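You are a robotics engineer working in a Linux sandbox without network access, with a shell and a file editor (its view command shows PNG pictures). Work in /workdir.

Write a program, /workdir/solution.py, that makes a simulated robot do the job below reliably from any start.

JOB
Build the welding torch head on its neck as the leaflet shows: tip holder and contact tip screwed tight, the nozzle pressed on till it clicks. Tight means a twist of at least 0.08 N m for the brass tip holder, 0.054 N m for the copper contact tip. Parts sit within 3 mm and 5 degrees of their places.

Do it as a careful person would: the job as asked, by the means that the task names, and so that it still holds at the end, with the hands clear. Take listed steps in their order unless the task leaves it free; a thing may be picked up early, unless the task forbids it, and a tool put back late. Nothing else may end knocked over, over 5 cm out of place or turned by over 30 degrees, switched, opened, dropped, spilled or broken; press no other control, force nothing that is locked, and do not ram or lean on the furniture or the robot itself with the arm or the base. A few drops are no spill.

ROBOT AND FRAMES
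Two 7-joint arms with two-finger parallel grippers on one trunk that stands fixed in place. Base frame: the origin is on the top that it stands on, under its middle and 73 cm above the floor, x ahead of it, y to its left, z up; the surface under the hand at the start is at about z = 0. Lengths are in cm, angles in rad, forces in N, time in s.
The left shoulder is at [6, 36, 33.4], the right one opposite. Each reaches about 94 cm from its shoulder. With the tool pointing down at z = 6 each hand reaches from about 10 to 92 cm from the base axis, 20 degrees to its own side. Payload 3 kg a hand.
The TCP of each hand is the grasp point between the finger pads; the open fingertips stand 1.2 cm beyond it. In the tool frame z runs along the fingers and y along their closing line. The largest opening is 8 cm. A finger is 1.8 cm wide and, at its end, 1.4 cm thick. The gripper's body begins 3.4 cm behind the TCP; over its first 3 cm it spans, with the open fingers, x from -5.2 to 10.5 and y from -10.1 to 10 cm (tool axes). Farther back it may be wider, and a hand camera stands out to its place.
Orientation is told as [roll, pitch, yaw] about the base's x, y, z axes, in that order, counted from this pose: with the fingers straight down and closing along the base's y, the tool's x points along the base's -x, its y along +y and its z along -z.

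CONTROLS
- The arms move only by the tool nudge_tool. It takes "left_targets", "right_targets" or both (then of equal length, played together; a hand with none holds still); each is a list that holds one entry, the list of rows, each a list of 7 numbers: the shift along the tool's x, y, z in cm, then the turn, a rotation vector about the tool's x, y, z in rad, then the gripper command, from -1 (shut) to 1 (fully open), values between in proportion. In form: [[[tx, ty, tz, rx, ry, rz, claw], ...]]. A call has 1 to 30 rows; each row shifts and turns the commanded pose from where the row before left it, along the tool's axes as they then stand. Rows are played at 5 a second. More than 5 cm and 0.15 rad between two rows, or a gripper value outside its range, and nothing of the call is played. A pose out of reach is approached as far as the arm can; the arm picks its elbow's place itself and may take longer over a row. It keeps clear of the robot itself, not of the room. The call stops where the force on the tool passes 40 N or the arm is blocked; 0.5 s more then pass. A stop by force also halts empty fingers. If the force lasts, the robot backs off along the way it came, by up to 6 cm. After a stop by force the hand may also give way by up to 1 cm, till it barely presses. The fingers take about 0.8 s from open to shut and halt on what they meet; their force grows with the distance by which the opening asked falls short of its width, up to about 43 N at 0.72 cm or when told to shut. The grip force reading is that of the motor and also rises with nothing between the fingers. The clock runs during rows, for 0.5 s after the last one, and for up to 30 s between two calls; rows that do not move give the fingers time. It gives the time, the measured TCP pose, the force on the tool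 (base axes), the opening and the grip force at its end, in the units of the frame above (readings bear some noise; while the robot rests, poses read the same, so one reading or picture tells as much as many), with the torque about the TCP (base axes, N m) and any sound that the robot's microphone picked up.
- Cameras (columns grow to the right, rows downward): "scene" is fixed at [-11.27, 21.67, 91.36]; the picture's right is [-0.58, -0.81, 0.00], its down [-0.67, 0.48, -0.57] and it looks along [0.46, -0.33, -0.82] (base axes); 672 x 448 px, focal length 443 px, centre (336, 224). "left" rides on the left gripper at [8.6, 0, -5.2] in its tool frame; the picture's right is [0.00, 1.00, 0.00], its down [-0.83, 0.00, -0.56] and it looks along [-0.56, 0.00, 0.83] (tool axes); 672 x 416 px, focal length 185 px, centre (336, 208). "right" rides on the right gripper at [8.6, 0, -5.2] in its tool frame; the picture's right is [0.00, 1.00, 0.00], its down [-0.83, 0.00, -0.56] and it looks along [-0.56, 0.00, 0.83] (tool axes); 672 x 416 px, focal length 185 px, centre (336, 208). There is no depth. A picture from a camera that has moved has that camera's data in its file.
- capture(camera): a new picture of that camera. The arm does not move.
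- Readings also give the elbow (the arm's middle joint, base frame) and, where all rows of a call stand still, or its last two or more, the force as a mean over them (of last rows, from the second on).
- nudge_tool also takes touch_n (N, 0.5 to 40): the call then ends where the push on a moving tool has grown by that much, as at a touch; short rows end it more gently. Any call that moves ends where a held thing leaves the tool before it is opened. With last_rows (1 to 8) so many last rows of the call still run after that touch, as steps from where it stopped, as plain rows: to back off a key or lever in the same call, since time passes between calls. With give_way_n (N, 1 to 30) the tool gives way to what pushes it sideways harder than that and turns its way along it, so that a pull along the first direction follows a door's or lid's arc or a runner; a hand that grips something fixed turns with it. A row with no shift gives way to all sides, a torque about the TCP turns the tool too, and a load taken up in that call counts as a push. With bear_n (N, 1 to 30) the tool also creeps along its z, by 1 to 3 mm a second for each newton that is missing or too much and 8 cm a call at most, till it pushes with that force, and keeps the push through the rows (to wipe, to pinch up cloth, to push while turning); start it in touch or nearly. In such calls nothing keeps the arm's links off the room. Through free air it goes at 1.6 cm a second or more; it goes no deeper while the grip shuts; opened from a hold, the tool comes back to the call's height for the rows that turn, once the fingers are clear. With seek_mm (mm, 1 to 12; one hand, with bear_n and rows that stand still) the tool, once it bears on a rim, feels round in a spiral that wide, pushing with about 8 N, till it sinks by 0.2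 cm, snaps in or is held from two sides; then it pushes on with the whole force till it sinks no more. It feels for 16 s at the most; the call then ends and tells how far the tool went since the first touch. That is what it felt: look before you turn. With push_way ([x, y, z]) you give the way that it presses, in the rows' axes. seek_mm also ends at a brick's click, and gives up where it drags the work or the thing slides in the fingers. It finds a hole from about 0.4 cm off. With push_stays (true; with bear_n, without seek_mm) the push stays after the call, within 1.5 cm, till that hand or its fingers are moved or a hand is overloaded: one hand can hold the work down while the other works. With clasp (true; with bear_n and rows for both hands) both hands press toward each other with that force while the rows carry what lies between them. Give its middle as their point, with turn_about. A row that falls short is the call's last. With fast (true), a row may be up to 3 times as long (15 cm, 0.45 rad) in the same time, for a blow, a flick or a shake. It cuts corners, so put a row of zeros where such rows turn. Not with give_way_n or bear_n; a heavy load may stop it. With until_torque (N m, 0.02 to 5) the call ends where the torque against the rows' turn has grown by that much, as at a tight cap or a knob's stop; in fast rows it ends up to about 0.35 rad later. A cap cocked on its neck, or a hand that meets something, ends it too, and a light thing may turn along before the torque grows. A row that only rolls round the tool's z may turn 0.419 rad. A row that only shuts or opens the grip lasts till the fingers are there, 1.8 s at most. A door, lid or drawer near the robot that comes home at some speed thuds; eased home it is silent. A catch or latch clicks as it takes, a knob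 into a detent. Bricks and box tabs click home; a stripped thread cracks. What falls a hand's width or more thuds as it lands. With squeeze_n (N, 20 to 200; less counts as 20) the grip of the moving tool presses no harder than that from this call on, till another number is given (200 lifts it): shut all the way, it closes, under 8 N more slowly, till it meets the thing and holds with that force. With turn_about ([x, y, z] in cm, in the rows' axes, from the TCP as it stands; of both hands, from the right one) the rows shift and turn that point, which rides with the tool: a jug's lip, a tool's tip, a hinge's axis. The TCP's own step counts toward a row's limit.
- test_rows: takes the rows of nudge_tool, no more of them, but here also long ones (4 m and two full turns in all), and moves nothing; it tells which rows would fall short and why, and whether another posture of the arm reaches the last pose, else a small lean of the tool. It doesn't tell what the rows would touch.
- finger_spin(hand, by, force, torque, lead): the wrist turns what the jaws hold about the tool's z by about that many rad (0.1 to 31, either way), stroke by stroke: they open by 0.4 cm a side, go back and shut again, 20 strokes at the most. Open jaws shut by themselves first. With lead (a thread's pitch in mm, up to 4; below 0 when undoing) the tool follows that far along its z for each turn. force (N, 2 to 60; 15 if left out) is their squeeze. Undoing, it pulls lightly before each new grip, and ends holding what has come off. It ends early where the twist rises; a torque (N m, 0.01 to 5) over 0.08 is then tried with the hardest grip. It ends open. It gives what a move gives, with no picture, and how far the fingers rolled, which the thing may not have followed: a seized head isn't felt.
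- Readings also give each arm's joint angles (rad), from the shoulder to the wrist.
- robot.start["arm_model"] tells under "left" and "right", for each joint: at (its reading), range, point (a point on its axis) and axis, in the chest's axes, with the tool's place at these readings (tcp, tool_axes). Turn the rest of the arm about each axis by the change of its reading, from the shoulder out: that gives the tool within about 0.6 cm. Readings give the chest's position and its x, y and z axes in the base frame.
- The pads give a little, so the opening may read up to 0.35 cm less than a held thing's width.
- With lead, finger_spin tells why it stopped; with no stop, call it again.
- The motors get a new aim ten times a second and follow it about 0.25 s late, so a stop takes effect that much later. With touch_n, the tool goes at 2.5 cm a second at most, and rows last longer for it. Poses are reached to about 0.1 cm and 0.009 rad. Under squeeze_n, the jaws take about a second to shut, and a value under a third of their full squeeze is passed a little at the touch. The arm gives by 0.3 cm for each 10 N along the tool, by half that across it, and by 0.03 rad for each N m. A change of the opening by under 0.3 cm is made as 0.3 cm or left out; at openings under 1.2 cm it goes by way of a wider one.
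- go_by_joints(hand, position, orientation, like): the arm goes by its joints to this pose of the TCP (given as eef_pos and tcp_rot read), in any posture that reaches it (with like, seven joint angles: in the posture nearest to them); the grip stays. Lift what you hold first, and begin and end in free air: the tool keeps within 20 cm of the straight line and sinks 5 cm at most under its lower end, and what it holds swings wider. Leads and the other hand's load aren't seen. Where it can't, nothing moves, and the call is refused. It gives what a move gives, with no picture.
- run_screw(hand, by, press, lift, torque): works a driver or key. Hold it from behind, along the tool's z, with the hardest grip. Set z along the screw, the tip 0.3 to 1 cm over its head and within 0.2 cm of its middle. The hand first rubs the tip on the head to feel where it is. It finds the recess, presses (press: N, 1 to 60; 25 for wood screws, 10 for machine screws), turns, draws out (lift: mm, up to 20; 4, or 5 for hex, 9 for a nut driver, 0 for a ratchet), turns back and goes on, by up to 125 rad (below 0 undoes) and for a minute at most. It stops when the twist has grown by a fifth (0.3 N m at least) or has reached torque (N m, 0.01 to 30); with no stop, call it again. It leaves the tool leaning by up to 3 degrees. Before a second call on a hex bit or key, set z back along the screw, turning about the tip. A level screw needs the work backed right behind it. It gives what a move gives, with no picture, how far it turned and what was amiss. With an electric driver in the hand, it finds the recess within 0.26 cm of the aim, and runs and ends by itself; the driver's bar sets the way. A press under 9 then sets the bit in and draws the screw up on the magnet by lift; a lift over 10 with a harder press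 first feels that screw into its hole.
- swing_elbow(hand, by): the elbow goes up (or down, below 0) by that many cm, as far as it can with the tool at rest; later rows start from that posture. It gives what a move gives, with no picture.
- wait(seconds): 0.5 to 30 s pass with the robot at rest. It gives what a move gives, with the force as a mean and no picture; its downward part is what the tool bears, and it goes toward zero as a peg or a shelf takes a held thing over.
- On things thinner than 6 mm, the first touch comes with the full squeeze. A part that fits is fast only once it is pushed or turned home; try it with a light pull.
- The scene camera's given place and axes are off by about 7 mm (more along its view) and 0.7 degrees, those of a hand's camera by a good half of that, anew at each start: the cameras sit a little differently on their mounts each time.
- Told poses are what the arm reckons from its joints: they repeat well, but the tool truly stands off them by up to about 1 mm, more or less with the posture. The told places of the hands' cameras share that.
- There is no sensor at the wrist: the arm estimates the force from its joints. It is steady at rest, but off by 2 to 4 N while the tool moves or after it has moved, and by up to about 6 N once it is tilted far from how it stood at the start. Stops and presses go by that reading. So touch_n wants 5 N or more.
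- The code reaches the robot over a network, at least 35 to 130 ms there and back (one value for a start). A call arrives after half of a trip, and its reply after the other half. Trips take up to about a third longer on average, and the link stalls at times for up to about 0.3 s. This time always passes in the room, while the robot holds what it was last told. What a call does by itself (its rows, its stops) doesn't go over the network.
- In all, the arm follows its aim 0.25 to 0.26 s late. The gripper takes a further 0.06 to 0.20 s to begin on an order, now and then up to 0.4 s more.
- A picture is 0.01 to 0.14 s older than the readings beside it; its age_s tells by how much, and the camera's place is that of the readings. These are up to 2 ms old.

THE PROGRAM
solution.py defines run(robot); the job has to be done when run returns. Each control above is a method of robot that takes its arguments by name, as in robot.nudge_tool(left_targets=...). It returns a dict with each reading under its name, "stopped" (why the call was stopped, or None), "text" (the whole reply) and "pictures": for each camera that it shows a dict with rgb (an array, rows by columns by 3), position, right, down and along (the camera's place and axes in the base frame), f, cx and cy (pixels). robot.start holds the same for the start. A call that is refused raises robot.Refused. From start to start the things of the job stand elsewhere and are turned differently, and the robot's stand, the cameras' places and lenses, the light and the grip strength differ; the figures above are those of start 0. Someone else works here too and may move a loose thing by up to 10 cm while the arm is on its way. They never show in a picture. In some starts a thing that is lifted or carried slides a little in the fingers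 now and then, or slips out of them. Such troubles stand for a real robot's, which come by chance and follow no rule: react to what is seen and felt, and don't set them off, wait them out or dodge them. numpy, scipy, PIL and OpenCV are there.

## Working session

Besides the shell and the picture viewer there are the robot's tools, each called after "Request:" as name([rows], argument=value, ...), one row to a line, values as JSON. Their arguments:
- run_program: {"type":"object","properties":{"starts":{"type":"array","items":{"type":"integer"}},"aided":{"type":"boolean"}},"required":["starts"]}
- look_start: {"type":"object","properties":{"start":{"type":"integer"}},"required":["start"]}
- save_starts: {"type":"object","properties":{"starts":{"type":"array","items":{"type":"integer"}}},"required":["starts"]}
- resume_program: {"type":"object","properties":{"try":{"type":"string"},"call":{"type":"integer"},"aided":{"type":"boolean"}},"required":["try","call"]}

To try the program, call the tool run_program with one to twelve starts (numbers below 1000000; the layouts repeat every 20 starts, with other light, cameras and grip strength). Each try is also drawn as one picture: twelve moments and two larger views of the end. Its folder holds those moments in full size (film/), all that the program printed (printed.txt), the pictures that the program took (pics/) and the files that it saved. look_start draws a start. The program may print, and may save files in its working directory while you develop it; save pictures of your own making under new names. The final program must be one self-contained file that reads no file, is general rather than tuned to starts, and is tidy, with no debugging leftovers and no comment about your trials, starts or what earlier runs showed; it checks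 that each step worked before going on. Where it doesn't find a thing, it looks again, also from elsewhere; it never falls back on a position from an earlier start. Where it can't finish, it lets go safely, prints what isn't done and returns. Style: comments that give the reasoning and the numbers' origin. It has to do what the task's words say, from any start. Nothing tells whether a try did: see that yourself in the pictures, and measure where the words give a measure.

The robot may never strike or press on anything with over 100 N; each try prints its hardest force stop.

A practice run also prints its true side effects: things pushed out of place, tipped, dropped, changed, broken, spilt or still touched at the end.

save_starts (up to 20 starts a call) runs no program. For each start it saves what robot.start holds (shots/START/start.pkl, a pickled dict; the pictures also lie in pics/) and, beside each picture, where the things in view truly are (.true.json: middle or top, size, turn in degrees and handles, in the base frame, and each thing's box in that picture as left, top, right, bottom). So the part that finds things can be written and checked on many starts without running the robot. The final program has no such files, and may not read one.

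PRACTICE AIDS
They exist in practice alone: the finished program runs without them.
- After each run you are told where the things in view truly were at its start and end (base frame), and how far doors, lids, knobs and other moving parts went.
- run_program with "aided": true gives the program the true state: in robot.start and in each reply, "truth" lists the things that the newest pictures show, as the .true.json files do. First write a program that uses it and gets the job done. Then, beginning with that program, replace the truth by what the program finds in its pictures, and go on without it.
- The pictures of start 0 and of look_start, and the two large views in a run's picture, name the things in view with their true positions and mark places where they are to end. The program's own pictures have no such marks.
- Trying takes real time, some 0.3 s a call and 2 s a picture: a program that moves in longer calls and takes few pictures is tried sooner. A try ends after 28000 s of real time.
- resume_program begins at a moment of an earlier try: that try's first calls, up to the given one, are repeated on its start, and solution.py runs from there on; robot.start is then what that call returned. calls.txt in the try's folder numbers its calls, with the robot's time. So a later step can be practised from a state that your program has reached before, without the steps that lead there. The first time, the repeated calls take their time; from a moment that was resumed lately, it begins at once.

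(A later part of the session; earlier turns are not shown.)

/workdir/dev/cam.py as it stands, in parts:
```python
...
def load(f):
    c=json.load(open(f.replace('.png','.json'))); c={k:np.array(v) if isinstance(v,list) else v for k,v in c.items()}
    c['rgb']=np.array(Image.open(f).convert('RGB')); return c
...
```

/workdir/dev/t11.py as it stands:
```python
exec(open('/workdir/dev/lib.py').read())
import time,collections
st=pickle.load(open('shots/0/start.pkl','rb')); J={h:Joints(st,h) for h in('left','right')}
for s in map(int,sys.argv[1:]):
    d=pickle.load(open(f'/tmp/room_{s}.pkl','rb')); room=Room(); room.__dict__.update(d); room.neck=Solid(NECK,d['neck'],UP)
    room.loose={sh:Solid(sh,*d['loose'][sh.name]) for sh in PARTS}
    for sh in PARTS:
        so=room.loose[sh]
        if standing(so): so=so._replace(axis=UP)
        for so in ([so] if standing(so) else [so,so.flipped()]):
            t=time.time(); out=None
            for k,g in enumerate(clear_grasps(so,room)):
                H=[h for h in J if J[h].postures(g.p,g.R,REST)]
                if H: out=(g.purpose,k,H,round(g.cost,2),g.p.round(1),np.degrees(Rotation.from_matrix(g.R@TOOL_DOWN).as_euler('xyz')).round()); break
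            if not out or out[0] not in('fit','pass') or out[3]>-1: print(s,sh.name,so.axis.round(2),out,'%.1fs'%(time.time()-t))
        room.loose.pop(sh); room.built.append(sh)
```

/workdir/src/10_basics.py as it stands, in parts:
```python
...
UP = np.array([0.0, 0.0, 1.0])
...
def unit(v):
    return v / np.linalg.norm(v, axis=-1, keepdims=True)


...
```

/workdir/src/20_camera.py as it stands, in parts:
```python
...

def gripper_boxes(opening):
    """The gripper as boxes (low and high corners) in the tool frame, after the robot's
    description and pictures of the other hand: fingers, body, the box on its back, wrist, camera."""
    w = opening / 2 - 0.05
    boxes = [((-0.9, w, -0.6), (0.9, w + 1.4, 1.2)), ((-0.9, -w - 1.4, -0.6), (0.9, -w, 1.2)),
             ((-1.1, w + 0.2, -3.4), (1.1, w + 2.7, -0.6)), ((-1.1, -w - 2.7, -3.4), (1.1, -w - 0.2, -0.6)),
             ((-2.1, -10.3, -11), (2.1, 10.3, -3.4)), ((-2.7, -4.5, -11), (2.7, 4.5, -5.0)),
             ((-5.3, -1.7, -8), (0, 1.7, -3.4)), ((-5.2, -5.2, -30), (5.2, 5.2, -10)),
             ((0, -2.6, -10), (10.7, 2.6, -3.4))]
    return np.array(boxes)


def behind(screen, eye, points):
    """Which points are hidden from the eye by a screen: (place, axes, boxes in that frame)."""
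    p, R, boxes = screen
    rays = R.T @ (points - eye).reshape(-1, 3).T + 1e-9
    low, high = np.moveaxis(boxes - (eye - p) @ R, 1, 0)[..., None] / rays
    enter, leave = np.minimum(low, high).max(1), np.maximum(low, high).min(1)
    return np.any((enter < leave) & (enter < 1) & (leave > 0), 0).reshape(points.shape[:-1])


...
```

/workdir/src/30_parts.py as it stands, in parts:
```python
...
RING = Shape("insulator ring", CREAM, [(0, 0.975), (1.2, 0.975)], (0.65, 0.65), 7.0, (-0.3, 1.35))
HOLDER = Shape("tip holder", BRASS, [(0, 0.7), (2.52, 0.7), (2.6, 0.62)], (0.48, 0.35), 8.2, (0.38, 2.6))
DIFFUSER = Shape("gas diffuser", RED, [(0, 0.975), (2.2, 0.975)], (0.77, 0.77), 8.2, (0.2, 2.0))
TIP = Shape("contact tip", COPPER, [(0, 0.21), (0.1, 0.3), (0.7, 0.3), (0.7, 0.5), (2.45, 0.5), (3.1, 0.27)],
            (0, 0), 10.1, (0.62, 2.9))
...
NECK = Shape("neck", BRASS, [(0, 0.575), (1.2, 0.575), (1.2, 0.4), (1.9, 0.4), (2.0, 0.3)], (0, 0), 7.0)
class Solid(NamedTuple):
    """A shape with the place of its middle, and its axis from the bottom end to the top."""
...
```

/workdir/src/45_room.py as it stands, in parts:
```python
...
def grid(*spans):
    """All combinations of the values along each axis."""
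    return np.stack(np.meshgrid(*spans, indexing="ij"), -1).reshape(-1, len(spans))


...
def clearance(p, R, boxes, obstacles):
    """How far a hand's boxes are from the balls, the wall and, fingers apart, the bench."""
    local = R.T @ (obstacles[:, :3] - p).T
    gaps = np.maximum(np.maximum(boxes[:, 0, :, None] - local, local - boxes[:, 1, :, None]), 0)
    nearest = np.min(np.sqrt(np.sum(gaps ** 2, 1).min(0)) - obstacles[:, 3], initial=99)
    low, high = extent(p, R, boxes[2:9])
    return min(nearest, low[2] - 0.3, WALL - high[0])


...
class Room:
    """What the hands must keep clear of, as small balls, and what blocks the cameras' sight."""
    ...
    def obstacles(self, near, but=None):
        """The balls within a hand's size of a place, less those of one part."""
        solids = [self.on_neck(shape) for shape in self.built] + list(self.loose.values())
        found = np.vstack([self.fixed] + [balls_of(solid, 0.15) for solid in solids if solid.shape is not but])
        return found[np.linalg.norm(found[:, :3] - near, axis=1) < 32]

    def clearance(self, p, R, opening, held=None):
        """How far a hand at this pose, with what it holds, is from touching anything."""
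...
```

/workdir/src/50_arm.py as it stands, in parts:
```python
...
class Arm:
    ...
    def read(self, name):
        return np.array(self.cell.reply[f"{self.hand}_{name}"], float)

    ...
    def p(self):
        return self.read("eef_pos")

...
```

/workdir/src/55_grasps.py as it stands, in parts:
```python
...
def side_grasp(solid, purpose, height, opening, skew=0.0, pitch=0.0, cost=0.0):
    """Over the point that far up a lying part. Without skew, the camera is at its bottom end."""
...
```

View /workdir/pics/v.png

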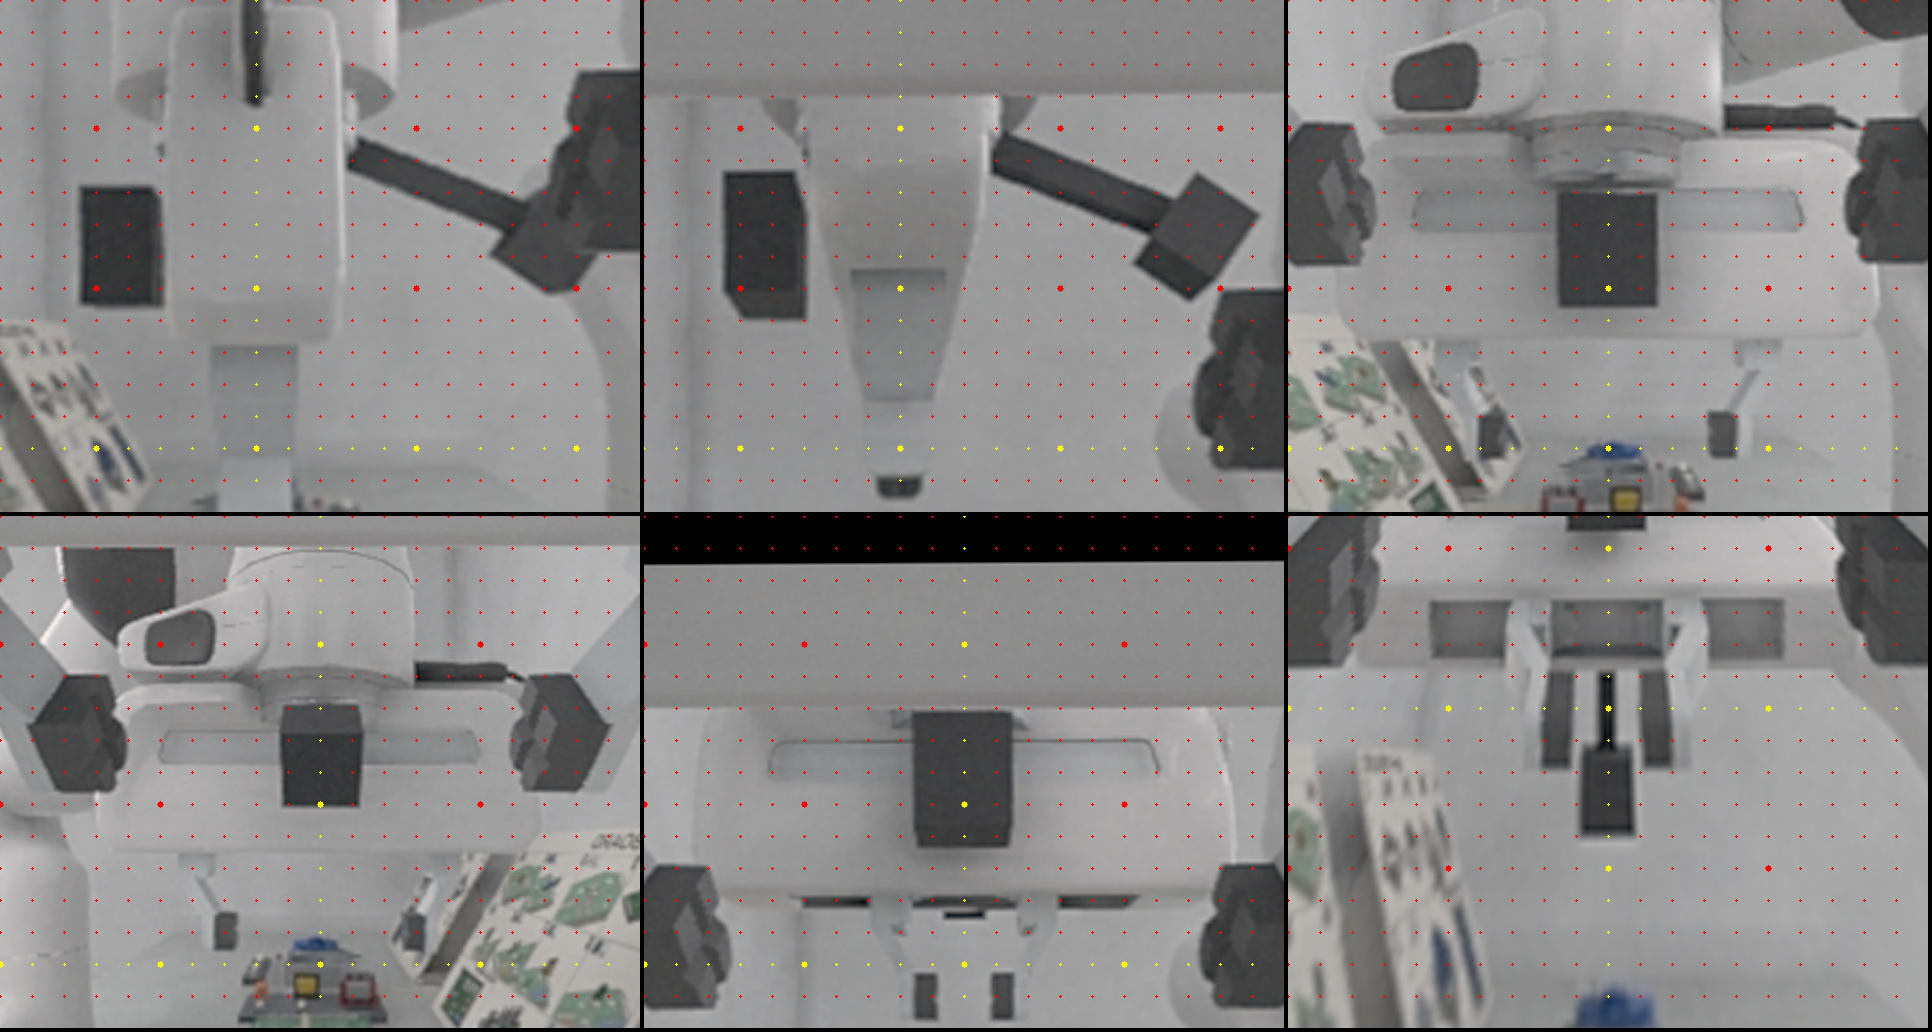

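```bash
cd /workdir; cat > dev/ed.py <<'E'
def sub(f,a,b):
    f='/workdir/src/'+f if '/' not in f else f
    s=open(f).read(); assert s.count(a)==1,(f,a,s.count(a)); open(f,'w').write(s.replace(a,b))
def between(f,a,b,new):
    f='/workdir/src/'+f if '/' not in f else f
    s=open(f).read(); assert s.count(a)==1,(f,a,s.count(a)); i=s.index(a); j=s.index(b,i+len(a)) if b else len(s); open(f,'w').write(s[:i]+new+s[j:])
E
python3 - <<'E'
exec(open('dev/ed.py').read())
between('20_camera.py','def gripper_boxes','def behind','''def gripper_boxes(opening):
    """The hand as boxes (low and high corners) in the tool frame, after the robot's description
    and pictures of one hand taken by the other. Its own camera sees the first five."""
    w = opening / 2 - 0.05
    return np.array([
        ((-0.9, w, -0.6), (0.9, w + 1.4, 1.2)), ((-0.9, -w - 1.4, -0.6), (0.9, -w, 1.2)),  # fingertips
        ((-1.1, w + 0.2, -3.4), (1.1, w + 2.7, -0.6)), ((-1.1, -w - 2.7, -3.4), (1.1, -w - 0.2, -0.6)),
        ((-2.1, -10.3, -11), (2.1, 10.3, -3.4)),  # body, which widens toward the wrist
        ((-2.7, -4.5, -11), (2.7, 4.5, -5)), ((-3.2, -4.5, -11), (3.2, 4.5, -7)),
        ((-5.3, -1.7, -8.1), (0, 1.7, -4.3)),  # the box on its back
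        ((0, -0.6, -10), (5.5, 0.6, -7.6)), ((5.5, -0.6, -9), (8, 0.6, -6.6)),  # the camera's stalk
        ((7.3, -1.4, -8.5), (10.8, 1.4, -4.7)),  # the camera
        ((-3.3, -10.3, -16), (3.3, 10.3, -10.5)), ((-5.2, -5.2, -30), (5.2, 5.2, -10))])  # wrist


''')
sub('45_room.py','boxes[2:9]','boxes[2:]')
E
cat > dev/t16.py <<'E'
exec(open('/workdir/dev/lib.py').read())
d=pickle.load(open(f'/tmp/room_52.pkl','rb')); room=Room(); room.__dict__.update(d); room.neck=Solid(NECK,d['neck'],UP)
room.loose={}
so=Solid(TIP,np.array([35.1,-3.2,1.2]),unit(np.array([.95,.3,0])))
for room.built in ([RING,HOLDER,DIFFUSER],[RING],[]):
    ob=room.obstacles(so.at); out=[]
    for pitch,skew,share,flip in grid(np.radians([-20,-10,0,10,15,20,25,30,35,40]),np.radians(np.arange(-40,41,8)),[0.5,0.7,0.85,1.0],[0,np.pi]):
        g=side_grasp(so,'shift',share*3.1,2+2.2*abs(skew),skew+flip,pitch)
        out.append((round(clearance(g.p,g.R,gripper_boxes(g.opening),ob),2),np.degrees(pitch).round(),np.degrees(skew).round(),share,flip.round(),g.p.round(1)))
    print(len(room.built))
    for o in sorted(out,key=lambda o:-o[0])[:8]: print(*o)
E
python3 dev/t16.py;  python3 dev/t11.py 49 52 60 62 2>&1 | cut -c1-220
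```

```text
3
0.18 15.0 -40.0 1.0 0.0 [36.6 -2.7  2.2]
0.12 10.0 -40.0 1.0 0.0 [36.6 -2.7  2.2]
0.05 10.0 8.0 0.85 0.0 [36.1 -2.9  2.2]
0.05 10.0 8.0 1.0 0.0 [36.6 -2.7  2.2]
0.05 15.0 8.0 1.0 0.0 [36.6 -2.7  2.2]
0.04 20.0 8.0 0.85 0.0 [36.1 -2.9  2.3]
0.01 15.0 8.0 0.7 0.0 [35.7 -3.   2.2]
-0.02 15.0 8.0 0.85 0.0 [36.1 -2.9  2.2]
1
0.44 25.0 -24.0 1.0 0.0 [36.6 -2.7  2.3]
0.44 25.0 -16.0 0.85 0.0 [36.1 -2.9  2.3]
0.42 15.0 -24.0 1.0 0.0 [36.6 -2.7  2.2]
0.42 20.0 -16.0 0.85 0.0 [36.1 -2.9  2.3]
0.4 15.0 -8.0 1.0 0.0 [36.6 -2.7  2.2]
0.38 15.0 -16.0 1.0 0.0 [36.6 -2.7  2.2]
0.37 10.0 -16.0 1.0 0.0 [36.6 -2.7  2.2]
0.37 15.0 -16.0 0.85 0.0 [36.1 -2.9  2.2]
0
0.48 15.0 -16.0 1.0 0.0 [36.6 -2.7  2.2]
0.44 25.0 -24.0 1.0 0.0 [36.6 -2.7  2.3]
0.44 25.0 -16.0 0.85 0.0 [36.1 -2.9  2.3]
0.43 15.0 -24.0 1.0 0.0 [36.6 -2.7  2.2]
0.42 20.0 -16.0 0.85 0.0 [36.1 -2.9  2.3]
0.4 15.0 -8.0 1.0 0.0 [36.6 -2.7  2.2]
0.37 10.0 -16.0 1.0 0.0 [36.6 -2.7  2.2]
0.37 15.0 -16.0 0.85 0.0 [36.1 -2.9  2.2]
49 insulator ring [0. 0. 1.] ('fit', 0, ['left', 'right'], np.float64(-0.68), array([37.9, -5.6,  1.6]), array([0., 0., 0.])) 0.9s
49 tip holder [ 0.97  0.2  -0.14] ('shift', 0, ['left', 'right'], np.float64(-0.38), array([ 35.7, -15.8,   1.6]), array([-2., 18., -1.])) 1.4s
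49 tip holder [-0.97 -0.2   0.14] ('shift', 0, ['left', 'right'], np.float64(-0.38), array([ 35.7, -15.8,   1.6]), array([-2., 18., -1.])) 1.1s
49 contact tip [-0.97  0.08 -0.22] ('shift', 0, ['left', 'right'], np.float64(-0.07), array([ 26.4, -11. ,   1.5]), array([  0.,  13., 175.])) 0.9s
49 contact tip [ 0.97 -0.08  0.22] ('pass', 0, ['left', 'right'], np.float64(-0.6), array([ 26.6, -11. ,   1.5]), array([  0., -13.,  -5.])) 0.0s
52 tip holder [-0.78 -0.63  0.  ] ('shift', 0, ['left', 'right'], np.float64(-0.74), array([23.6,  6.6,  1.3]), array([ -0.,   0., -51.])) 0.7s
52 tip holder [ 0.78  0.63 -0.  ] ('shift', 0, ['left', 'right'], np.float64(-0.74), array([23.6,  6.6,  1.3]), array([ -0.,   0., -51.])) 0.7s
52 contact tip [ 0.96  0.29 -0.01] ('shift', 0, ['left', 'right'], np.float64(1.17), array([36.3, -2.9,  2.2]), array([ 0., 10., 29.])) 0.9s
52 contact tip [-0.96 -0.29  0.01] ('shift', 0, ['left', 'right'], np.float64(1.17), array([36.3, -2.9,  2.2]), array([ 0., 10., 29.])) 0.9s
60 tip holder [-0.32 -0.94 -0.11] ('shift', 0, ['left', 'right'], np.float64(-0.56), array([ 34.7, -14.4,   1.4]), array([ 0., -6., 72.])) 0.9s
60 contact tip [ 0.96  0.27 -0.01] ('pass', 0, ['left', 'right'], np.float64(-0.16), array([ 38.5, -22.7,   1.4]), array([-0.,  0., 16.])) 0.0s
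60 contact tip [-0.96 -0.27  0.01] ('shift', 0, ['left', 'right'], np.float64(-0.49), array([ 39.4, -22.5,   1.6]), array([ 0., 20., 16.])) 1.2s
60 gas nozzle [ 1.   -0.03  0.01] ('pass', 0, ['left', 'right'], np.float64(-0.09), array([ 26.5, -23.5,   1.3]), array([ 0., -0., -2.])) 0.0s
60 gas nozzle [-1.    0.03 -0.01] ('shift', 0, ['left', 'right'], np.float64(-0.68), array([ 26.8, -23.5,   1.3]), array([ -0.,   0., 166.])) 0.8s
62 tip holder [-0.99 -0.14 -0.06] ('pass', 0, ['left', 'right'], np.float64(-0.42), array([42.2,  8.8,  1.4]), array([   0.,    4., -172.])) 0.0s
62 gas diffuser [0. 0. 1.] ('fit', 0, ['left', 'right'], np.float64(-0.81), array([42.2, -4.7,  2.1]), array([0., 0., 0.])) 0.6s
62 contact tip [-0.84  0.53  0.15] ('pass', 0, ['left', 'right'], np.float64(-0.09), array([37.3,  4.3,  1.5]), array([  0.,  -9., 148.])) 0.0s
```

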